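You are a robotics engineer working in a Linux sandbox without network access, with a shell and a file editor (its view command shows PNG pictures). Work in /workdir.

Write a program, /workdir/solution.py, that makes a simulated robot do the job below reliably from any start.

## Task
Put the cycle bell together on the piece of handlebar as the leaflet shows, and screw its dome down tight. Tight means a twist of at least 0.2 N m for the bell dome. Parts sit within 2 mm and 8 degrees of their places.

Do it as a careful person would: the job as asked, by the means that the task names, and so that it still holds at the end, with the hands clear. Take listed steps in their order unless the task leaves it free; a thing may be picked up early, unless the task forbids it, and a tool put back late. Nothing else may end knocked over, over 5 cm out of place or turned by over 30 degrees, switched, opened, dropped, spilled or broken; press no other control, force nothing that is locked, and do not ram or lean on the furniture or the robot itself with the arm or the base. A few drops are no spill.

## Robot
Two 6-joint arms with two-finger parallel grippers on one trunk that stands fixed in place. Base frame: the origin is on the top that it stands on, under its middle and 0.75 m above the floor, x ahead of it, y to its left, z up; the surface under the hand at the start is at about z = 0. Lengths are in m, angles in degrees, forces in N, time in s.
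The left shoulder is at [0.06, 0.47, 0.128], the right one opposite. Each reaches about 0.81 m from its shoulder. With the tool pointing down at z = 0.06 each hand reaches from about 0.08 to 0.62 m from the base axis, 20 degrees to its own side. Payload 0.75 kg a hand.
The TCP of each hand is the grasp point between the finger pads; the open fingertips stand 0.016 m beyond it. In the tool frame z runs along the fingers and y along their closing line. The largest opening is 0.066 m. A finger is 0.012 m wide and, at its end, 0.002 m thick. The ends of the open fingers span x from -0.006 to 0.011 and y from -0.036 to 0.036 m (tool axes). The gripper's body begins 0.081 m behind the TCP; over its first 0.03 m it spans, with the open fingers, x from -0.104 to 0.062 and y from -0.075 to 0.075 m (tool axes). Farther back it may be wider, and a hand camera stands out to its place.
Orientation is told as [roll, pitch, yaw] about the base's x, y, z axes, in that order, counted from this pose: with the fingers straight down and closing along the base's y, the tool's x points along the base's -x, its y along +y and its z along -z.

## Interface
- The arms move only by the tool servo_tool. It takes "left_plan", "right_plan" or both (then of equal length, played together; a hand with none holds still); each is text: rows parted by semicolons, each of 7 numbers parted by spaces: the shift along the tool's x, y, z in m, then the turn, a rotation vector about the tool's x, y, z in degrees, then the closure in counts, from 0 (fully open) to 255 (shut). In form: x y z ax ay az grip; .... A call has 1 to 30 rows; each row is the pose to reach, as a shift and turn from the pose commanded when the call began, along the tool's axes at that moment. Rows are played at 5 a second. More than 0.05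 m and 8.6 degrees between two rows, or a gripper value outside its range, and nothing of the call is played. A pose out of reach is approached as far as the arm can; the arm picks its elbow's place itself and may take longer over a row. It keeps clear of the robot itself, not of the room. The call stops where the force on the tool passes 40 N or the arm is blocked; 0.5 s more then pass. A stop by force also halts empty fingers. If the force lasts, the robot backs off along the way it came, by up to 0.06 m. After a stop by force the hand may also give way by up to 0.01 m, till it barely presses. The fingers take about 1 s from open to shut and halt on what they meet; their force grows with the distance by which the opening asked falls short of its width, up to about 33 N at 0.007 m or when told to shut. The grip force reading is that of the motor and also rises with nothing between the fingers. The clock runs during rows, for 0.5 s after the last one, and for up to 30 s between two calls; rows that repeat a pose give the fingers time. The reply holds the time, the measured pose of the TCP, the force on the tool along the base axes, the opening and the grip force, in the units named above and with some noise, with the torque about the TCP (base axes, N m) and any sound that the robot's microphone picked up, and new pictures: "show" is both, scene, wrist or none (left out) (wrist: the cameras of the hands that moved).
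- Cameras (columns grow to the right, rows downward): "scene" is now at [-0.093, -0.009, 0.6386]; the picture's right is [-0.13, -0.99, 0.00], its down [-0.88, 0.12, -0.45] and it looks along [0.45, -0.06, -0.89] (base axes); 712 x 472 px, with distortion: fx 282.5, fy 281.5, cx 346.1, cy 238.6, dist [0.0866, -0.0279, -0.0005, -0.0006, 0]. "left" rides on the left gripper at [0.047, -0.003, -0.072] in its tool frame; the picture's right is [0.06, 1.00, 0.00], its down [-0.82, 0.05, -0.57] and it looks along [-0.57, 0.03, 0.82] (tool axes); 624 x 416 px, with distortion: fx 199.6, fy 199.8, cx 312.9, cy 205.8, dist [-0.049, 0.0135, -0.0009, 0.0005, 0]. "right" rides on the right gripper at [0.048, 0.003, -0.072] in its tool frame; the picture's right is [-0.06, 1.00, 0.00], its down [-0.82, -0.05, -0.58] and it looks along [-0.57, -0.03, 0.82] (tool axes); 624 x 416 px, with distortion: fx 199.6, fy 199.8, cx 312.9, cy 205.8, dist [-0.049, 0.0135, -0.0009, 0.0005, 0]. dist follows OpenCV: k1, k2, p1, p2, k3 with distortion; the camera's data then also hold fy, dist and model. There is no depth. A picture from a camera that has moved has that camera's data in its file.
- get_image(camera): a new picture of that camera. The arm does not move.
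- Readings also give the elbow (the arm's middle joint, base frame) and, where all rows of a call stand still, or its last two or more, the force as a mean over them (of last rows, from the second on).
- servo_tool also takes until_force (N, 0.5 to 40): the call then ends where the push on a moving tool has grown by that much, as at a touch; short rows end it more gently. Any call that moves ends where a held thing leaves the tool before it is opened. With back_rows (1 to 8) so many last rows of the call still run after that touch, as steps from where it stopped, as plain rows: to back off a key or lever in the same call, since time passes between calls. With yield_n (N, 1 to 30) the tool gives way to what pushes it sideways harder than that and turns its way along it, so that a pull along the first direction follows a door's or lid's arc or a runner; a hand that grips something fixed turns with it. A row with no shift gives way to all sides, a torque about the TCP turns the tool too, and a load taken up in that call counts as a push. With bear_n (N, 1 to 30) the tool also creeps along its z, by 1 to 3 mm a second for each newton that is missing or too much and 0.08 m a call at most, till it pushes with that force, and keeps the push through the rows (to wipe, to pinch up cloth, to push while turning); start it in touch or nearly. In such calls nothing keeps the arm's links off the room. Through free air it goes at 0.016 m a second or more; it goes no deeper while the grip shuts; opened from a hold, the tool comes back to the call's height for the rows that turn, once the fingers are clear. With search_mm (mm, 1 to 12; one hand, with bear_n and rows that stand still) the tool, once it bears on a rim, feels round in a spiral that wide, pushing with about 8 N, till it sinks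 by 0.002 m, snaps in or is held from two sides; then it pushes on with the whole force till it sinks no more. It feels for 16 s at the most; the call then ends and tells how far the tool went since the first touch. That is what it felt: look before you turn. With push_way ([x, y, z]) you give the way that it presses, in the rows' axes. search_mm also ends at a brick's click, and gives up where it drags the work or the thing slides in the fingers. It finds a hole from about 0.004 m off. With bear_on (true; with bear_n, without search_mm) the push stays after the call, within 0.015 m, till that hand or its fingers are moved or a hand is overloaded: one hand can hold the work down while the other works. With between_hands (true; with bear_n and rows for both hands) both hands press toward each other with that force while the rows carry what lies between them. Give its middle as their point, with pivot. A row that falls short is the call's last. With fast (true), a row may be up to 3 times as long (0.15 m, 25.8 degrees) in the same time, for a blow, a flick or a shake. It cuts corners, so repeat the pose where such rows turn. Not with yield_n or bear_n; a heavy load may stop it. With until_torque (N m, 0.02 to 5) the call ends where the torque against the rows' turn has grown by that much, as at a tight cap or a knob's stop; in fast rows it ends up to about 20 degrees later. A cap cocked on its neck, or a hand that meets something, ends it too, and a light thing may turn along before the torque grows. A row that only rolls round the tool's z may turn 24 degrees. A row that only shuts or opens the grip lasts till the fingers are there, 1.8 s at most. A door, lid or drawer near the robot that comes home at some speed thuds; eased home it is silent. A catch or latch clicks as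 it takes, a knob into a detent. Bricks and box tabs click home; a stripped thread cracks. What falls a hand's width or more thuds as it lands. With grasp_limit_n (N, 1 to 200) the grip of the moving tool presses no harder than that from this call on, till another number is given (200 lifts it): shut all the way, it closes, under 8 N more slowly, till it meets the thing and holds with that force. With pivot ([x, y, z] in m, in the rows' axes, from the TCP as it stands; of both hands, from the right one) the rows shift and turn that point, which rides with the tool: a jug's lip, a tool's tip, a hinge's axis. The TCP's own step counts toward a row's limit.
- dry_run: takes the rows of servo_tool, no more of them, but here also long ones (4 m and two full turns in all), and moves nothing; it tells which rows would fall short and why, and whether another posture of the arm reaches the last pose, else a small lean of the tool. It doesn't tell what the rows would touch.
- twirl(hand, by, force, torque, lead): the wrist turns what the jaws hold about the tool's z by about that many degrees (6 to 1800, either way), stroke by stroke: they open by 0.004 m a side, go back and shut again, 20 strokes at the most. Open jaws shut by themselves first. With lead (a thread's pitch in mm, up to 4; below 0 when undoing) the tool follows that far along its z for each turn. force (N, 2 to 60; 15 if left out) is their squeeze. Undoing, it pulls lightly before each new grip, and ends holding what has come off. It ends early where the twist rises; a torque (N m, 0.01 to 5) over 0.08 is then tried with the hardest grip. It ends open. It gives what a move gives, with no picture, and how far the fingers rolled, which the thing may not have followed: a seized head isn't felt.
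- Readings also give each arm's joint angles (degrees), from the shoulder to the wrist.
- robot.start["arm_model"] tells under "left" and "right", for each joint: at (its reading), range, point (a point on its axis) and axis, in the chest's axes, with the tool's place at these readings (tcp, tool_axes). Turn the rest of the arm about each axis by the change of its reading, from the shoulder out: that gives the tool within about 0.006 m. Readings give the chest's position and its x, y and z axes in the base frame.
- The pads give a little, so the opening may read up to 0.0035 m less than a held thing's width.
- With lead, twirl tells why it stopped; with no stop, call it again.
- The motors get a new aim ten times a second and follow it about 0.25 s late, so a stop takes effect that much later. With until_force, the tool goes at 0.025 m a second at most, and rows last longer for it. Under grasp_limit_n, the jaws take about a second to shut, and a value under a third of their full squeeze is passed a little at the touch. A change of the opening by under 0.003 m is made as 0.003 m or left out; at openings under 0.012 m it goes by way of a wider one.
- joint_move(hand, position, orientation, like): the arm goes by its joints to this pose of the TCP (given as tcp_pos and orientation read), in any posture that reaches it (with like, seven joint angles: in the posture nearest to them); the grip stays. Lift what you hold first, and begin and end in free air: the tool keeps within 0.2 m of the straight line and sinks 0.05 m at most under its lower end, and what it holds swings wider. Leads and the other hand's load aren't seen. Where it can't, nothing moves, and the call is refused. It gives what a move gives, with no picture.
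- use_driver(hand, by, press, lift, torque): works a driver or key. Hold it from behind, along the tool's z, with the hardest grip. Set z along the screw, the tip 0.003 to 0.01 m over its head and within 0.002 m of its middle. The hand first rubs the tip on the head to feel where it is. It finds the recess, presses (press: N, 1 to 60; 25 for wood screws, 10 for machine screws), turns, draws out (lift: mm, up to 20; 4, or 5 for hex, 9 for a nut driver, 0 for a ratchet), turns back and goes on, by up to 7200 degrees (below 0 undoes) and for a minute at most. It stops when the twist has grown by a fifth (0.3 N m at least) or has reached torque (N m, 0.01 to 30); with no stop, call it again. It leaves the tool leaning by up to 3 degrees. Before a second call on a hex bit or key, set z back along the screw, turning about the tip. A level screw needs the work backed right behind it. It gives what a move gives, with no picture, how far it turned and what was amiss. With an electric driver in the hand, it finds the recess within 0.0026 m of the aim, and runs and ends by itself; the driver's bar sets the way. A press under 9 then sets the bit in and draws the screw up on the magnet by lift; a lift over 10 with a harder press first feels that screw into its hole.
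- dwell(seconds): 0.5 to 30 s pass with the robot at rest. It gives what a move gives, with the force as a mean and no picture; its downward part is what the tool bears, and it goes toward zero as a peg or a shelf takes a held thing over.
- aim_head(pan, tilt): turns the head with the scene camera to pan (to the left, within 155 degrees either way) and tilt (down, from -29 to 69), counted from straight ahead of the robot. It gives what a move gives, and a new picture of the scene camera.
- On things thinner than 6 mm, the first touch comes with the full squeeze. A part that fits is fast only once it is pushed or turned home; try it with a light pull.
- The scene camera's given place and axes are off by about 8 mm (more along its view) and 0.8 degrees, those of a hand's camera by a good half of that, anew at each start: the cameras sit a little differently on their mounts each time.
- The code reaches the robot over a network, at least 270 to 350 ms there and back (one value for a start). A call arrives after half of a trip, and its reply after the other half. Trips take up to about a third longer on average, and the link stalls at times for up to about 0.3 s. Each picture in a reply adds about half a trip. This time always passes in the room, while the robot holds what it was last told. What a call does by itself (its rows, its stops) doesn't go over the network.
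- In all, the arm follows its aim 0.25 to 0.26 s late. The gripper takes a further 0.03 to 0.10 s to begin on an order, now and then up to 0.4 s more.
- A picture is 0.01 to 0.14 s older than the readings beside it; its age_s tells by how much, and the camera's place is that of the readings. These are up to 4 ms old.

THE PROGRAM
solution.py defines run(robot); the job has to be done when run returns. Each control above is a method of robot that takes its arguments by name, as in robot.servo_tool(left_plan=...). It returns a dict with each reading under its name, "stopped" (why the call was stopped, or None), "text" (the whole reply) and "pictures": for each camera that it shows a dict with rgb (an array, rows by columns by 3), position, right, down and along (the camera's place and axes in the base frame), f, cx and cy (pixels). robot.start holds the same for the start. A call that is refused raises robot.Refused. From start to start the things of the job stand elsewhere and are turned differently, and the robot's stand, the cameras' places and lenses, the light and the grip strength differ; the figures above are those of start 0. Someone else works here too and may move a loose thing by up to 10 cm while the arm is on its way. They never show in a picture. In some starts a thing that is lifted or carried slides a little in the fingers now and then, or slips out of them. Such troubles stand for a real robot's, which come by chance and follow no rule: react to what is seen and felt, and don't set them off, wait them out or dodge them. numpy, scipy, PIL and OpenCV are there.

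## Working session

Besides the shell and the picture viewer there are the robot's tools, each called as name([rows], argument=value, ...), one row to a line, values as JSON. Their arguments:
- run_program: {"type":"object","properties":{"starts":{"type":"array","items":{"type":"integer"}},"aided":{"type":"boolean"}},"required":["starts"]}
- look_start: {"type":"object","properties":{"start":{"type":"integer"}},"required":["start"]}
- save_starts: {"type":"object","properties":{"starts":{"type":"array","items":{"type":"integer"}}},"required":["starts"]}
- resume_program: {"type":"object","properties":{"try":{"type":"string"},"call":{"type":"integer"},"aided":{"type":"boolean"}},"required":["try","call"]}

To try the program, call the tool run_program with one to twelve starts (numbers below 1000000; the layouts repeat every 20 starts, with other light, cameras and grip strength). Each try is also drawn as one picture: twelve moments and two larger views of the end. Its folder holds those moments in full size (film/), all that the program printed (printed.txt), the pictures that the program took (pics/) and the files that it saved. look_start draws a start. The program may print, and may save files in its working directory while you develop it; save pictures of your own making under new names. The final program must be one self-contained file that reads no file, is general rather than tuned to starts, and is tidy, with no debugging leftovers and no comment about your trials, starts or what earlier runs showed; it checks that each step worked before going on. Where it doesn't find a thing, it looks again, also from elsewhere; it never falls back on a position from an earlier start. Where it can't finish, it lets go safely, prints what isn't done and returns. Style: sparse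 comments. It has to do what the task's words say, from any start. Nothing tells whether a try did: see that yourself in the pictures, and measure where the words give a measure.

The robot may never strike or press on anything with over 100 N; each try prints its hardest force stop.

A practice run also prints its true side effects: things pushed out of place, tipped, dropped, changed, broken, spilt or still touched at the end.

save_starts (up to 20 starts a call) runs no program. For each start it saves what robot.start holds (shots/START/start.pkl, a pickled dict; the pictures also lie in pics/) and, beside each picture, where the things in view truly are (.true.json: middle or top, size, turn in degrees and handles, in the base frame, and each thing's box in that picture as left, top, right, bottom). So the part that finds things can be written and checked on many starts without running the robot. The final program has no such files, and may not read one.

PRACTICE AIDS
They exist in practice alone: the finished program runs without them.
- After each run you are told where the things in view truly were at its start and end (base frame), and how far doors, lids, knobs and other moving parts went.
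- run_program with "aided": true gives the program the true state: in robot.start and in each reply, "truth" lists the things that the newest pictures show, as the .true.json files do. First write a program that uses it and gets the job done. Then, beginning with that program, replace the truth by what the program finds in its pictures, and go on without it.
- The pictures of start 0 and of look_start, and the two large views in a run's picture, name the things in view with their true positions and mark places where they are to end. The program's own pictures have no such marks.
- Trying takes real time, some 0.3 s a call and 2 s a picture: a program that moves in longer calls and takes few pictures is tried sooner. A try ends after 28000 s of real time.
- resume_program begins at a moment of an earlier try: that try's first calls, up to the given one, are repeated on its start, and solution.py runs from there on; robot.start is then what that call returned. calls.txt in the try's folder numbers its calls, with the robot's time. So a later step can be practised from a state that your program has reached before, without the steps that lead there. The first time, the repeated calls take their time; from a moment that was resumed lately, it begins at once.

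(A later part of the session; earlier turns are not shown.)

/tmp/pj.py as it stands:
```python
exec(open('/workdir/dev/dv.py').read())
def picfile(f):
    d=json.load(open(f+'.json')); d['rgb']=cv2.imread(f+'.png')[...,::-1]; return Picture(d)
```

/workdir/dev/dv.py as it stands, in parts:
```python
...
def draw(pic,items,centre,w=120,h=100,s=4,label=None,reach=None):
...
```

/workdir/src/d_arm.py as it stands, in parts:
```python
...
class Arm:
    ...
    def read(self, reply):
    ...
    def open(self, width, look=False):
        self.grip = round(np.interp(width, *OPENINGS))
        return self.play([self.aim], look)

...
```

run_program(starts=[562,565,569,573,576,578], aided=true)

```text
start 562: the program ran to its end; ended at 885 s after 310 calls; force stops 0; side effects: none; picture: runs/050_start562/film.png
truly, at the start (base frame, m): red thumb lever middle [0.184, 0.078, 0.008], turned 133.0 degrees; cream gear wheel middle [0.404, 0.088, 0.005], turned -111.0 degrees; blue gear bridge middle [0.253, -0.1, 0.003], turned -110.0 degrees; bell striker middle [0.344, 0.172, 0.011], turned 21.0 degrees; bell dome middle [0.331, -0.267, 0.015], turned 38.0 degrees; striker rest middle [0.285, -0.18, 0.01], turned -90.0 degrees; bell leaflet middle [0.531, 0.069, 0.133], turned -91.0 degrees
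truly, at the end (base frame, m): red thumb lever middle [0.301, 0.027, 0.054], turned -89.0 degrees; bell dome middle [0.325, 0.03, 0.068], turned -37.0 degrees; scrap tray middle [0.32, 0.57, 0.013], turned -90.0 degrees; striker rest middle [0.285, -0.18, 0.01], turned -90.0 degrees; cracked seal middle [0.415, 0.64, 0.007], turned -90.0 degrees; new seal middle [0.23, 0.65, 0.007], turned -90.0 degrees; bell leaflet middle [0.531, 0.069, 0.133], turned -91.0 degrees
Trouble: the dome has moved.
Trouble: the right hand was stopped on its way.
Trouble: the right hand was stopped on its way.
The bell is together; its dome took a twist of 0.58 N m.
calls 310 pics 128 t 884.8 cpu 116

start 565: the program ran to its end; ended at 787 s after 288 calls; force stops 0; side effects: none; picture: runs/050_start565/film.png
truly, at the start (base frame, m): red thumb lever middle [0.407, 0.059, 0.008], turned -5.0 degrees; cream gear wheel middle [0.24, 0.069, 0.005], turned -100.0 degrees; blue gear bridge middle [0.362, -0.057, 0.003], turned -71.0 degrees; bell striker middle [0.423, -0.075, 0.011], turned -3.0 degrees; bell dome middle [0.134, 0.086, 0.015], turned -131.0 degrees; striker rest middle [0.285, -0.18, 0.01], turned -90.0 degrees; bell leaflet middle [0.566, -0.061, 0.133], turned -91.0 degrees
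truly, at the end (base frame, m): red thumb lever middle [0.301, 0.027, 0.054], turned -90.0 degrees; bell dome middle [0.325, 0.03, 0.068], turned -100.0 degrees; scrap tray middle [0.32, 0.57, 0.013], turned -90.0 degrees; striker rest middle [0.285, -0.18, 0.01], turned -90.0 degrees; cracked seal middle [0.415, 0.64, 0.007], turned -90.0 degrees; new seal middle [0.23, 0.65, 0.007], turned -90.0 degrees; bell leaflet middle [0.566, -0.061, 0.133], turned -91.0 degrees
Trouble: the left hand was stopped on its way.
The bell is together; its dome took a twist of 0.69 N m.
calls 288 pics 140 t 786.8 cpu 85

start 569: the program ran to its end; ended at 823 s after 308 calls; force stops 0; side effects: none; picture: runs/050_start569/film.png
truly, at the start (base frame, m): red thumb lever middle [0.452, 0.127, 0.008], turned 49.0 degrees; cream gear wheel middle [0.464, -0.07, 0.005], turned -43.0 degrees; blue gear bridge middle [0.338, -0.165, 0.003], turned -62.0 degrees; bell striker middle [0.276, 0.014, 0.011], turned -61.0 degrees; bell dome middle [0.216, -0.076, 0.015], turned 40.0 degrees; striker rest middle [0.335, -0.23, 0.01], turned -90.0 degrees; bell leaflet middle [0.639, -0.02, 0.133], turned -90.0 degrees
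truly, at the end (base frame, m): red thumb lever middle [0.351, -0.023, 0.054], turned -89.0 degrees; bell dome middle [0.375, -0.02, 0.068], turned 47.0 degrees; striker rest middle [0.335, -0.23, 0.01], turned -90.0 degrees; scrap tray middle [0.37, 0.52, 0.013], turned -90.0 degrees; new seal middle [0.28, 0.6, 0.007], turned -90.0 degrees; cracked seal middle [0.465, 0.59, 0.007], turned -90.0 degrees
Trouble: the right hand was stopped on its way.
The bell is together; its dome took a twist of 0.56 N m.
calls 308 pics 117 t 822.5 cpu 73

start 573: the program ran to its end; ended at 737 s after 269 calls; force stops 0; side effects: none; picture: runs/050_start573/film.png
truly, at the start (base frame, m): red thumb lever middle [0.159, 0.106, 0.008], turned 138.0 degrees; cream gear wheel middle [0.444, -0.174, 0.005], turned 77.0 degrees; blue gear bridge middle [0.389, 0.03, 0.003], turned -108.0 degrees; bell striker middle [0.417, 0.165, 0.011], turned -159.0 degrees; bell dome middle [0.255, -0.043, 0.015], turned 49.0 degrees; striker rest middle [0.285, -0.18, 0.01], turned -90.0 degrees; bell leaflet middle [0.591, 0.036, 0.133], turned -88.0 degrees
truly, at the end (base frame, m): red thumb lever middle [0.301, 0.027, 0.054], turned -92.0 degrees; bell dome middle [0.325, 0.03, 0.068], turned 66.0 degrees; striker rest middle [0.285, -0.18, 0.01], turned -90.0 degrees; scrap tray middle [0.32, 0.57, 0.013], turned -90.0 degrees; cracked seal middle [0.415, 0.64, 0.007], turned -90.0 degrees; new seal middle [0.23, 0.65, 0.007], turned -90.0 degrees; bell leaflet middle [0.591, 0.036, 0.133], turned -88.0 degrees
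Trouble: the left hand was stopped on its way.
The bell is together; its dome took a twist of 0.58 N m.
calls 269 pics 104 t 736.4 cpu 73

start 576: the program ran to its end; ended at 657 s after 243 calls; force stops 0; side effects: none; picture: runs/050_start576/film.png
truly, at the start (base frame, m): red thumb lever middle [0.506, -0.072, 0.008], turned -60.0 degrees; cream gear wheel middle [0.369, 0.156, 0.005], turned -79.0 degrees; blue gear bridge middle [0.3, -0.229, 0.003], turned -44.0 degrees; bell striker middle [0.168, -0.172, 0.011], turned 10.0 degrees; bell dome middle [0.143, -0.06, 0.015], turned 23.0 degrees; striker rest middle [0.335, -0.33, 0.01], turned -90.0 degrees; bell leaflet middle [0.649, -0.205, 0.133], turned -90.0 degrees; scrap tray middle [0.37, 0.42, 0.013], turned -90.0 degrees
truly, at the end (base frame, m): red thumb lever middle [0.351, -0.123, 0.054], turned -88.0 degrees; cream gear wheel middle [0.375, -0.134, 0.051], turned -5.0 degrees; blue gear bridge middle [0.365, -0.128, 0.06], turned -34.0 degrees; bell dome middle [0.375, -0.12, 0.068], turned -29.0 degrees; striker rest middle [0.335, -0.33, 0.01], turned -90.0 degrees; scrap tray middle [0.37, 0.42, 0.013], turned -90.0 degrees; new seal middle [0.28, 0.5, 0.007], turned -90.0 degrees; cracked seal middle [0.465, 0.49, 0.007], turned -90.0 degrees; bell leaflet middle [0.649, -0.205, 0.133], turned -90.0 degrees; pump leaflet middle [0.639, 0.61, 0.133], turned -90.0 degrees
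Trouble: the right hand was stopped on its way.
The bell is together; its dome took a twist of 0.45 N m.
calls 243 pics 101 t 656.4 cpu 65

start 578: the program ran to its end; ended at 947 s after 331 calls; force stops 0; side effects: none; picture: runs/050_start578/film.png
truly, at the start (base frame, m): red thumb lever middle [0.346, -0.048, 0.008], turned 93.0 degrees; cream gear wheel middle [0.237, -0.126, 0.005], turned 178.0 degrees; blue gear bridge middle [0.215, -0.076, 0.003], turned -42.0 degrees; bell striker middle [0.166, 0.066, 0.011], turned 144.0 degrees; bell dome middle [0.092, -0.154, 0.015], turned 158.0 degrees; bell leaflet middle [0.498, 0.048, 0.133], turned -95.0 degrees; striker rest middle [0.235, -0.18, 0.01], turned -90.0 degrees
truly, at the end (base frame, m): red thumb lever middle [0.251, 0.027, 0.054], turned -91.0 degrees; bell dome middle [0.275, 0.03, 0.068], turned -157.0 degrees; scrap tray middle [0.27, 0.57, 0.013], turned -90.0 degrees; striker rest middle [0.235, -0.18, 0.01], turned -90.0 degrees; cracked seal middle [0.365, 0.64, 0.007], turned -90.0 degrees; bell leaflet middle [0.498, 0.048, 0.133], turned -95.0 degrees; new seal middle [0.18, 0.65, 0.007], turned -90.0 degrees
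Trouble: the left hand does not get to its place.
Trouble: the right hand was stopped on its way.
The bell is together; its dome took a twist of 0.45 N m.
calls 331 pics 129 t 946.9 cpu 112
```

```bash
cd /workdir; python3 dev/check.py 050; for d in runs/050_*; do echo $d; awk '/DROP dome/{f=1} /===== screw/{f=0} f' $d/notes.txt | grep "examined\|plan\|width\|NOT IN" | cut -c1-130 | head -6; done
```

```text
050_start562 |lev 0.0 +1 t3 @41 |gea 0.0 +0 t0 @77 |bri 0.9 +0 t2 @105 |str 0.0 +0 t0 @130 |dom 0.0 +0 t0 @238 F14 [0.63] NOT IN:2 RELAY:2 TROUBLE:3 STOPPED:2 examined:4
050_start565 |lev 0.0 +0 t3 @40 |gea 0.0 +0 t1 @79 |bri 0.9 +0 t2 @126 |str 0.0 +0 t0 @155 |dom 0.0 +0 t0 @222 F15 [0.74] NOT IN:3 SLID:1 STRAIGHTEN:1 RELAY:2 TROUBLE:1 examined:2 REPLY:1
050_start569 |lev 0.0 +1 t3 @31 |gea 0.0 +0 t0 @87 |bri 0.9 +0 t2 @128 |str 0.0 +0 t0 @158 |dom 0.0 +0 t0 @223 F15 [0.62] STRAIGHTEN:2 TROUBLE:1 examined:2 REPLY:1
050_start573 |lev 0.0 -2 t3 @30 |gea 0.0 +0 t1 @59 |bri 0.9 +0 t2 @92 |str 0.0 +0 t0 @117/162 |dom 0.0 +0 t0 @197 F15 [0.63] STRAIGHTEN:1 TROUBLE:1 examined:2
050_start576 |lev 0.0 +2 t3 @35 |gea 1.0 +0 t0 @64 |bri 0.9 +0 t2 @87 |str 0.0 +0 t0 @110 |dom 0.0 +0 t0 @170 F16 [0.5] SLID:1 TROUBLE:1 examined:2
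050_start578 |lev 0.0 -1 t3 @45/217 |gea 1.0 +0 t0 @94 |bri 0.9 +0 t2 @117 |str 0.0 +0 t0 @145 |dom 0.0 +0 t0 @258 F14 [0.53] NOT IN:1 STRAIGHTEN:1 RELAY:3 TROUBLE:2 examined:3
runs/050_start562
[168]   examined 2 0.81 [ 200.84 -373.99   28.58] 69.64 179.46 -0.42
[168]  plan right RELAY to tilt 49 42.32 (0, 0, 5, 0, 58.6, 3.4, 0, False, 0) lean -132 open 65.60 costs 2.01 36.30 [127.99 -36.73
[176]   width 58.70 19.20 miss [ 0.17 -0.09 -0.59]
[188]   examined 2 0.79 [ 209.9  -362.42   28.34] -85.96 178.93 -0.67
[188]  plan right RELAY to tilt 49 45.36 (0, 0, 5, 0, 58.6, 3.4, 0, False, 0) lean -132 open 65.60 costs 4.05 37.30 [127.99 -36.73
[196]   width 58.00 19.90 miss [-0.87  0.01  0.44]
runs/050_start565
[188]   examined 2 0.67 [206.42  37.31  -1.5 ] -3.64 0.09 -1.55
[188]  plan left final 1.65 (0, 0, 5, 0, 58.6, 3.4, 0, False, 0) lean -12 open 65.60 costs 1.14 0.51 [318.53  20.44]
[194]   examined 2 0.64 [206.65  37.42  -1.76] -3.73 0.06 -1.80
[194]  plan left final 1.76 (0, 0, 5, 0, 58.6, 3.4, 0, False, 0) lean -12 open 65.60 costs 1.25 0.51 [318.53  20.44]
[201]   width 58.10 32.90 miss [-0.69  0.02 -0.49]
[206]   NOT IN
runs/050_start569
[192]   examined 2 0.79 [254.14 -48.96  -0.61] -2.32 0.14 -0.68
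[192]  plan left final 1.16 (0, 0, 5, 0, 58.6, 3.4, 0, False, 0) lean -12 open 65.60 costs 0.65 0.51 [378.11 -12.87]
[200]   examined 2 0.77 [254.51 -48.68  -0.22] -5.94 0.17 -0.30
[200]  plan left final 1.01 (0, 0, 5, 0, 58.6, 3.4, 0, False, 0) lean -12 open 65.60 costs 0.50 0.51 [378.11 -12.87]
[209]   width 57.60 31.30 miss [-0.26 -0.01  0.64]
runs/050_start573
[150]   examined 2 0.66 [145.12 -19.22  -1.68] -2.67 0.11 -1.73
[150]  plan left final 1.72 (0, 0, 5, 0, 58.6, 3.4, 0, False, 0) lean -12 open 65.60 costs 1.21 0.51 [329.47  19.56]
[153]  STRAIGHTEN striker 24.76 10.17 (Grip(x=0, y=0, z=17.6, yaw=90, width=41, bite=4, cost=0.25, handle=False, roll=0), 0)
[180]   examined 2 0.65 [144.98 -19.01  -2.14] -1.88 0.14 -2.21
[180]  plan left final 1.93 (0, 0, 5, 0, 58.6, 3.4, 0, False, 0) lean 12 open 65.60 costs 1.41 0.52 [329.47  19.56]
[190]   width 57.30 32.30 miss [-0.16 -0.09 -1.57]
runs/050_start576
[142]   examined 2 0.65 [192.65 -41.45  -2.92] -6.10 0.17 -3.01
[142]  plan right final 2.33 (0, 0, 5, 0, 58.6, 3.4, 0, False, 0) lean 12 open 65.60 costs 1.82 0.51 [ 375.01 -121.16]
[150]   examined 2 0.59 [192.65 -41.53  -2.88] -6.96 0.06 -2.91
[150]  plan right final 2.30 (0, 0, 5, 0, 58.6, 3.4, 0, False, 0) lean 12 open 65.60 costs 1.79 0.51 [ 375.01 -121.16]
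[157]   width 58.30 21.20 miss [-0.46 -0.11 -0.2 ]
runs/050_start578
[176]   examined 2 0.77 [110.44 -12.4   29.75] -30.26 179.56 0.75
[176]  plan left RELAY to tilt 49 43.56 (0, 0, 5, 0, 58.6, 3.4, 0, False, 0) lean -132 open 65.60 costs 2.26 36.28 [ 126.73 -172.0
[187]   width 58.20 20.90 miss [-1.46  0.06  1.5 ]
[203]   examined 2 0.57 [ 140.56 -153.15   -0.45] -4.05 0.13 -0.51
[203]  plan right final 1.14 (0, 0, 5, 0, 58.6, 3.4, 0, False, 0) lean -12 open 65.60 costs 0.62 0.51 [277.15  36.87]
[206]  STRAIGHTEN thumb lever -18.85 0.70 (Grip(x=-24.45, y=0, z=8, yaw=0, width=16.2, bite=3, cost=0.5, handle=True, roll=0), 0)
```

```bash
cd /workdir; python3 dev/final.py; cp solution.py dev/final_v8.py; md5sum solution.py dev/final_v7.py; wc -l solution.py; diff dev/final_v7.py solution.py; grep -n "DROP\|note(\|truth" solution.py | head
```

```text
unused ['__getitem__']
attrs once []
1805 lines; over 140: 0 over 130: 1 over 120: 47
b0b8a87e3923ac4b9abef23825faa3e9  solution.py
c9366e19ffdb1c003a1ddf58b33ff50c  dev/final_v7.py
1804 solution.py
403c403
< DOME = Part("dome", Dome(), "pale", 29, 0, at(0, 0, 55.3), 61.3, [Grip(0, 0, 7.5, 0, 58.6, 3.5)], [(.001, 0, 1)])
---
> DOME = Part("dome", Dome(), "pale", 29, 0, at(0, 0, 55.3), 61.3, [Grip(0, 0, 5, 0, 58.6, 3.4)], [(.001, 0, 1)])
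```

run_program(starts=[7000,7001,7002,7003,7004,7005,7006,7007,7008,7009])

```text
start 7000: the program ran to its end; ended at 739 s after 250 calls; force stops 0; side effects: none; picture: runs/051_start7000/film.png
truly, at the start (base frame, m): red thumb lever middle [0.385, 0.186, 0.008], turned -175.0 degrees; cream gear wheel middle [0.201, 0.15, 0.005], turned 69.0 degrees; blue gear bridge middle [0.416, -0.118, 0.003], turned -88.0 degrees; bell striker middle [0.354, -0.156, 0.011], turned -21.0 degrees; bell dome middle [0.306, 0.148, 0.015], turned -46.0 degrees; striker rest middle [0.335, -0.23, 0.01], turned -90.0 degrees; bell leaflet middle [0.644, -0.035, 0.133], turned -92.0 degrees; scrap tray middle [0.37, 0.52, 0.013], turned -90.0 degrees
truly, at the end (base frame, m): red thumb lever middle [0.351, -0.023, 0.054], turned -89.0 degrees; bell dome middle [0.375, -0.02, 0.068], turned -72.0 degrees; striker rest middle [0.335, -0.23, 0.01], turned -90.0 degrees; scrap tray middle [0.37, 0.52, 0.013], turned -90.0 degrees; new seal middle [0.28, 0.6, 0.007], turned -90.0 degrees; cracked seal middle [0.465, 0.59, 0.007], turned -90.0 degrees
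Trouble: the dome is not where it was seen.
The bell is together; its dome took a twist of 0.55 N m.

start 7001: the program ran to its end; ended at 658 s after 254 calls; force stops 0; side effects: none; picture: runs/051_start7001/film.png
truly, at the start (base frame, m): red thumb lever middle [0.506, -0.05, 0.008], turned 2.0 degrees; cream gear wheel middle [0.32, 0.238, 0.005], turned 69.0 degrees; blue gear bridge middle [0.446, 0.026, 0.003], turned -48.0 degrees; bell striker middle [0.495, 0.073, 0.011], turned 44.0 degrees; bell dome middle [0.277, -0.063, 0.015], turned -24.0 degrees; striker rest middle [0.335, -0.18, 0.01], turned -90.0 degrees; bell leaflet middle [0.646, 0.118, 0.133], turned -91.0 degrees
truly, at the end (base frame, m): red thumb lever middle [0.351, 0.027, 0.054], turned -89.0 degrees; bell dome middle [0.375, 0.03, 0.068], turned -9.0 degrees; striker rest middle [0.335, -0.18, 0.01], turned -90.0 degrees; scrap tray middle [0.37, 0.57, 0.013], turned -90.0 degrees; new seal middle [0.28, 0.65, 0.007], turned -90.0 degrees; cracked seal middle [0.465, 0.64, 0.007], turned -90.0 degrees; bell leaflet middle [0.646, 0.118, 0.133], turned -91.0 degrees
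The bell is together; its dome took a twist of 0.47 N m.

start 7002: the program ran to its end; ended at 568 s after 219 calls; force stops 0; side effects: none; picture: runs/051_start7002/film.png
truly, at the start (base frame, m): red thumb lever middle [0.184, 0.078, 0.008], turned 133.0 degrees; cream gear wheel middle [0.404, 0.088, 0.005], turned -111.0 degrees; blue gear bridge middle [0.253, -0.1, 0.003], turned -110.0 degrees; bell striker middle [0.344, 0.172, 0.011], turned 21.0 degrees; bell dome middle [0.331, -0.267, 0.015], turned 38.0 degrees; striker rest middle [0.285, -0.18, 0.01], turned -90.0 degrees; bell leaflet middle [0.531, 0.069, 0.133], turned -91.0 degrees
truly, at the end (base frame, m): red thumb lever middle [0.301, 0.027, 0.054], turned -89.0 degrees; bell dome middle [0.325, 0.03, 0.068], turned 54.0 degrees; scrap tray middle [0.32, 0.57, 0.013], turned -90.0 degrees; striker rest middle [0.285, -0.18, 0.01], turned -90.0 degrees; cracked seal middle [0.415, 0.64, 0.007], turned -90.0 degrees; new seal middle [0.23, 0.65, 0.007], turned -90.0 degrees; bell leaflet middle [0.531, 0.069, 0.133], turned -91.0 degrees
The bell is together; its dome took a twist of 0.42 N m.

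start 7003: the program ran to its end; ended at 679 s after 255 calls; force stops 0; side effects: none; picture: runs/051_start7003/film.png
truly, at the start (base frame, m): red thumb lever middle [0.26, 0.124, 0.008], turned -165.0 degrees; cream gear wheel middle [0.311, 0.085, 0.005], turned -25.0 degrees; blue gear bridge middle [0.193, -0.027, 0.003], turned -32.0 degrees; bell striker middle [0.214, -0.149, 0.011], turned -153.0 degrees; bell dome middle [0.123, -0.173, 0.015], turned 127.0 degrees; bell leaflet middle [0.52, -0.078, 0.133], turned -89.0 degrees; striker rest middle [0.235, -0.23, 0.01], turned -90.0 degrees
truly, at the end (base frame, m): red thumb lever middle [0.251, -0.023, 0.054], turned -88.0 degrees; bell dome middle [0.275, -0.02, 0.068], turned 90.0 degrees; scrap tray middle [0.27, 0.52, 0.013], turned -90.0 degrees; striker rest middle [0.235, -0.23, 0.01], turned -90.0 degrees; cracked seal middle [0.365, 0.59, 0.007], turned -90.0 degrees; new seal middle [0.18, 0.6, 0.007], turned -90.0 degrees; bell leaflet middle [0.52, -0.078, 0.133], turned -89.0 degrees; pump leaflet middle [0.538, 0.71, 0.133], turned -90.0 degrees
The bell is together; its dome took a twist of 0.53 N m.

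start 7004: the program ran to its end; ended at 629 s after 246 calls; force stops 0; side effects: none; picture: runs/051_start7004/film.png
truly, at the start (base frame, m): red thumb lever middle [0.274, 0.089, 0.008], turned 63.0 degrees; cream gear wheel middle [0.481, -0.018, 0.005], turned 26.0 degrees; blue gear bridge middle [0.441, -0.083, 0.003], turned -78.0 degrees; bell striker middle [0.485, 0.083, 0.011], turned 27.0 degrees; bell dome middle [0.214, -0.072, 0.015], turned 37.0 degrees; striker rest middle [0.335, -0.18, 0.01], turned -90.0 degrees; bell leaflet middle [0.644, 0.005, 0.133], turned -90.0 degrees
truly, at the end (base frame, m): red thumb lever middle [0.351, 0.027, 0.054], turned -87.0 degrees; bell dome middle [0.375, 0.03, 0.068], turned 30.0 degrees; striker rest middle [0.335, -0.18, 0.01], turned -90.0 degrees; scrap tray middle [0.37, 0.57, 0.013], turned -90.0 degrees; new seal middle [0.28, 0.65, 0.007], turned -90.0 degrees; cracked seal middle [0.465, 0.64, 0.007], turned -90.0 degrees
Trouble: the gear bridge has moved.
The bell is together; its dome took a twist of 0.43 N m.

start 7005: the program ran to its end; ended at 605 s after 229 calls; force stops 0; side effects: none; picture: runs/051_start7005/film.png
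truly, at the start (base frame, m): red thumb lever middle [0.407, 0.059, 0.008], turned -5.0 degrees; cream gear wheel middle [0.24, 0.069, 0.005], turned -100.0 degrees; blue gear bridge middle [0.362, -0.058, 0.003], turned -71.0 degrees; bell striker middle [0.423, -0.075, 0.011], turned -3.0 degrees; bell dome middle [0.134, 0.086, 0.015], turned -131.0 degrees; striker rest middle [0.285, -0.18, 0.01], turned -90.0 degrees; bell leaflet middle [0.566, -0.062, 0.133], turned -91.0 degrees
truly, at the end (base frame, m): red thumb lever middle [0.301, 0.027, 0.054], turned -87.0 degrees; bell dome middle [0.325, 0.03, 0.068], turned -110.0 degrees; scrap tray middle [0.32, 0.57, 0.013], turned -90.0 degrees; striker rest middle [0.285, -0.18, 0.01], turned -90.0 degrees; cracked seal middle [0.415, 0.64, 0.007], turned -90.0 degrees; new seal middle [0.23, 0.65, 0.007], turned -90.0 degrees; bell leaflet middle [0.566, -0.062, 0.133], turned -91.0 degrees
The bell is together; its dome took a twist of 0.64 N m.

start 7006: the program ran to its end; ended at 556 s after 214 calls; force stops 0; side effects: none; picture: runs/051_start7006/film.png
truly, at the start (base frame, m): red thumb lever middle [0.358, -0.091, 0.008], turned -4.0 degrees; cream gear wheel middle [0.149, 0.075, 0.005], turned -156.0 degrees; blue gear bridge middle [0.358, -0.215, 0.003], turned -75.0 degrees; bell striker middle [0.087, -0.058, 0.011], turned -83.0 degrees; bell dome middle [0.347, -0.306, 0.015], turned -140.0 degrees; cracked seal middle [0.365, 0.54, 0.007], turned -90.0 degrees; striker rest middle [0.235, -0.28, 0.01], turned -90.0 degrees; scrap tray middle [0.27, 0.47, 0.013], turned -90.0 degrees; pump leaflet middle [0.538, 0.66, 0.133], turned -90.0 degrees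; new seal middle [0.18, 0.55, 0.007], turned -90.0 degrees; bell leaflet middle [0.533, -0.051, 0.133], turned -87.0 degrees
truly, at the end (base frame, m): red thumb lever middle [0.251, -0.073, 0.054], turned -85.0 degrees; bell dome middle [0.275, -0.07, 0.068], turned -125.0 degrees; scrap tray middle [0.27, 0.47, 0.013], turned -90.0 degrees; striker rest middle [0.235, -0.28, 0.01], turned -90.0 degrees; cracked seal middle [0.365, 0.54, 0.007], turned -90.0 degrees; new seal middle [0.18, 0.55, 0.007], turned -90.0 degrees; pump leaflet middle [0.538, 0.66, 0.133], turned -90.0 degrees; bell leaflet middle [0.533, -0.051, 0.133], turned -87.0 degrees
The bell is together; its dome took a twist of 0.44 N m.

start 7007: the program ran to its end; ended at 611 s after 223 calls; force stops 0; side effects: none; picture: runs/051_start7007/film.png
truly, at the start (base frame, m): red thumb lever middle [0.448, 0.25, 0.008], turned -163.0 degrees; cream gear wheel middle [0.256, 0.14, 0.005], turned 74.0 degrees; blue gear bridge middle [0.462, -0.124, 0.003], turned -80.0 degrees; bell striker middle [0.391, -0.257, 0.011], turned -129.0 degrees; bell dome middle [0.276, -0.029, 0.015], turned -173.0 degrees; striker rest middle [0.335, -0.18, 0.01], turned -90.0 degrees; bell leaflet middle [0.629, -0.026, 0.133], turned -92.0 degrees
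truly, at the end (base frame, m): red thumb lever middle [0.351, 0.027, 0.054], turned -88.0 degrees; bell dome middle [0.375, 0.03, 0.068], turned -178.0 degrees; striker rest middle [0.335, -0.18, 0.01], turned -90.0 degrees; scrap tray middle [0.37, 0.57, 0.013], turned -90.0 degrees; new seal middle [0.28, 0.65, 0.007], turned -90.0 degrees; cracked seal middle [0.465, 0.64, 0.007], turned -90.0 degrees
Trouble: the gear wheel has moved.
The bell is together; its dome took a twist of 0.49 N m.

start 7008: the program ran to its end; ended at 712 s after 261 calls; force stops 0; side effects: none; picture: runs/051_start7008/film.png
truly, at the start (base frame, m): red thumb lever middle [0.258, 0.02, 0.008], turned 115.0 degrees; cream gear wheel middle [0.475, -0.02, 0.005], turned -16.0 degrees; blue gear bridge middle [0.324, 0.011, 0.003], turned -93.0 degrees; bell striker middle [0.477, 0.025, 0.011], turned -151.0 degrees; bell dome middle [0.385, 0.163, 0.015], turned -40.0 degrees; striker rest middle [0.335, -0.18, 0.01], turned -90.0 degrees; bell leaflet middle [0.637, -0.006, 0.133], turned -88.0 degrees
truly, at the end (base frame, m): red thumb lever middle [0.351, 0.027, 0.054], turned -88.0 degrees; bell dome middle [0.375, 0.03, 0.068], turned -51.0 degrees; striker rest middle [0.335, -0.18, 0.01], turned -90.0 degrees; scrap tray middle [0.37, 0.57, 0.013], turned -90.0 degrees; new seal middle [0.28, 0.65, 0.007], turned -90.0 degrees; cracked seal middle [0.465, 0.64, 0.007], turned -90.0 degrees
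The bell is together; its dome took a twist of 0.51 N m.

start 7009: the program ran to its end; ended at 562 s after 208 calls; force stops 0; side effects: none; picture: runs/051_start7009/film.png
truly, at the start (base frame, m): red thumb lever middle [0.452, 0.127, 0.008], turned 49.0 degrees; cream gear wheel middle [0.464, -0.07, 0.005], turned -43.0 degrees; blue gear bridge middle [0.338, -0.165, 0.003], turned -62.0 degrees; bell striker middle [0.276, 0.014, 0.011], turned -61.0 degrees; bell dome middle [0.216, -0.076, 0.015], turned 40.0 degrees; striker rest middle [0.335, -0.23, 0.01], turned -90.0 degrees; bell leaflet middle [0.639, -0.02, 0.133], turned -90.0 degrees
truly, at the end (base frame, m): red thumb lever middle [0.351, -0.023, 0.054], turned -93.0 degrees; cream gear wheel middle [0.375, -0.035, 0.051], turned 174.0 degrees; blue gear bridge middle [0.366, -0.028, 0.06], turned -35.0 degrees; bell striker middle [0.375, -0.02, 0.06], turned -90.0 degrees; bell dome middle [0.375, -0.02, 0.068], turned 19.0 degrees; striker rest middle [0.335, -0.23, 0.01], turned -90.0 degrees; scrap tray middle [0.37, 0.52, 0.013], turned -90.0 degrees; new seal middle [0.28, 0.6, 0.007], turned -90.0 degrees; cracked seal middle [0.465, 0.59, 0.007], turned -90.0 degrees
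The bell is together; its dome took a twist of 0.58 N m.
```

```bash
cd /workdir; cat /tmp/s10.py; echo ------; cat /tmp/s11.py; ls runs/051_start7000; ls runs/051_start7000/pics | wc -l
```

```text
exec(open('/tmp/pj.py').read())
import os
SX=[375,375,325,275,375,325,275,375,375,375,225,225,325,325,325,325,375,375,275,225]
SY=[-20,30,30,-20,30,30,-70,30,30,-20,-20,30,-20,30,-70,30,-120,-20,30,30]
ims=[]
for d in sorted(glob.glob('runs/04[78]_*')):
    n=int(d.split('start')[1]); k=n%20
    fs=sorted(glob.glob(d+'/pics/*.png')); sc=[i for i,f in enumerate(fs) if 'scene' in f]
    i=sc[-2 if n in (5006,6110) else -1]-1
    p=picfile(fs[i][:-4]); ims.append(draw(p,[],(SX[k],SY[k],55),135,125,2,'%d %s'%(n,os.path.basename(fs[i])[:3])))
    if n in (5006,6110,6112): print(n,[os.path.basename(fs[j])[:3] for j in sc])
cv2.imwrite('/tmp/s3.png',np.vstack([np.hstack(ims[i:i+5]) for i in range(0,20,5)])[...,::-1])
------
import glob,os,cv2,numpy as np
rows=[]
for d,a,b in (('047_start5006',182,202),('048_start6110',161,186),('048_start6112',150,192)):
    fs=[f for f in sorted(glob.glob(f'runs/{d}/pics/*.png')) if a<=int(os.path.basename(f)[:3])<=b]
    print(d,[os.path.basename(f)[:5] for f in fs])
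    j=[i for i,f in enumerate(fs) if 'scene' in f][-1]
    sel=fs[j-3:j]+fs[j+1:j+2]
    if '6112' in d: sel=[fs[[i for i,f in enumerate(fs) if 'scene' in f][0]-1]]+fs[j-2:j]+fs[j+1:j+2]
    ims=[cv2.putText(cv2.resize(cv2.imread(f),(348,232),interpolation=cv2.INTER_AREA),d[-4:]+' '+os.path.basename(f)[:5],(4,16),0,.5,(0,255,0),1) for f in sel]
    rows.append(np.hstack(ims))
cv2.imwrite('/tmp/s3.png',np.vstack(rows))
calls.txt
film
film.png
pics
printed.txt
solution.py
208
```

```bash
cd /workdir; cat > /tmp/s12.py <<'E'
exec(open('/tmp/pj.py').read())
import os,sys
SX=[375,375,325,275,375,325,275,375,375,375,225,225,325,325,325,325,375,375,275,225]
SY=[-20,30,30,-20,30,30,-70,30,30,-20,-20,30,-20,30,-70,30,-120,-20,30,30]
ims=[]
for d in sorted(glob.glob('runs/%s_*'%sys.argv[1])):
    n=int(d.split('start')[1]); k=n%20
    fs=sorted(glob.glob(d+'/pics/*.png')); sc=[i for i,f in enumerate(fs) if 'scene' in f]
    print(n,[os.path.basename(fs[j])[:3] for j in sc])
    i=sc[-2 if str(n) in sys.argv[2:] else -1]-1
    p=picfile(fs[i][:-4]); ims.append(draw(p,[],(SX[k],SY[k],55),135,125,2,'%d %s'%(n,os.path.basename(fs[i])[:3])))
cv2.imwrite('/tmp/s3.png',np.vstack([np.hstack(ims[i:i+5]) for i in range(0,len(ims),5)])[...,::-1])
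E
python3 /tmp/s12.py 051
```

```text
7000 ['000', '004', '005', '055', '087', '124', '153', '164']
7001 ['000', '004', '005', '068', '112', '169', '196']
7002 ['000', '004', '005', '054', '099', '127', '156']
7003 ['000', '003', '004', '067', '097', '163', '199']
7004 ['000', '003', '004', '057', '106', '117', '147', '180']
7005 ['000', '003', '004', '058', '088', '151', '181']
7006 ['000', '003', '004', '061', '093', '121', '150']
7007 ['000', '003', '004', '057', '067', '098', '135', '168']
7008 ['000', '003', '004', '074', '119', '186', '218']
7009 ['000', '003', '004', '062', '105', '131', '160']
```

View /tmp/s3.png

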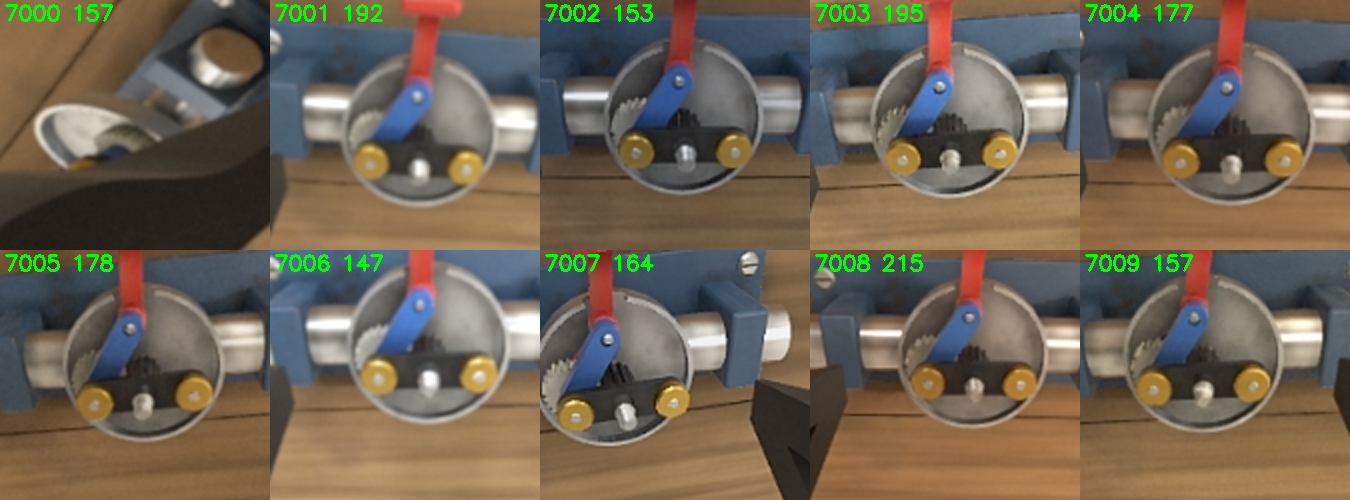

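```bash
cd /workdir; cat > /tmp/s13.py <<'E'
import glob,os,cv2,numpy as np
d='runs/051_start7000'
fs=[f for f in sorted(glob.glob(d+'/pics/*.png')) if 149<=int(os.path.basename(f)[:3])<=170]
print([os.path.basename(f)[:6] for f in fs])
pick=[f for f in fs if int(os.path.basename(f)[:3]) in (150,153,154,155,156,157,164,165)]
ims=[cv2.putText(cv2.resize(cv2.imread(f),(468,312),interpolation=cv2.INTER_AREA),os.path.basename(f)[:8],(4,16),0,.5,(0,255,0),1) for f in pick]
while len(ims)%3: ims.append(np.zeros_like(ims[0]))
cv2.imwrite('/tmp/s3.png',np.vstack([np.hstack(ims[i:i+3]) for i in range(0,len(ims),3)]))
E
python3 /tmp/s13.py; cat runs/051_start7000/printed.txt | cut -c1-200
```

```text
['150_ri', '153_sc', '157_ri', '164_sc', '167_ri', '169_ri']
Trouble: the dome is not where it was seen.
The bell is together; its dome took a twist of 0.55 N m.
```

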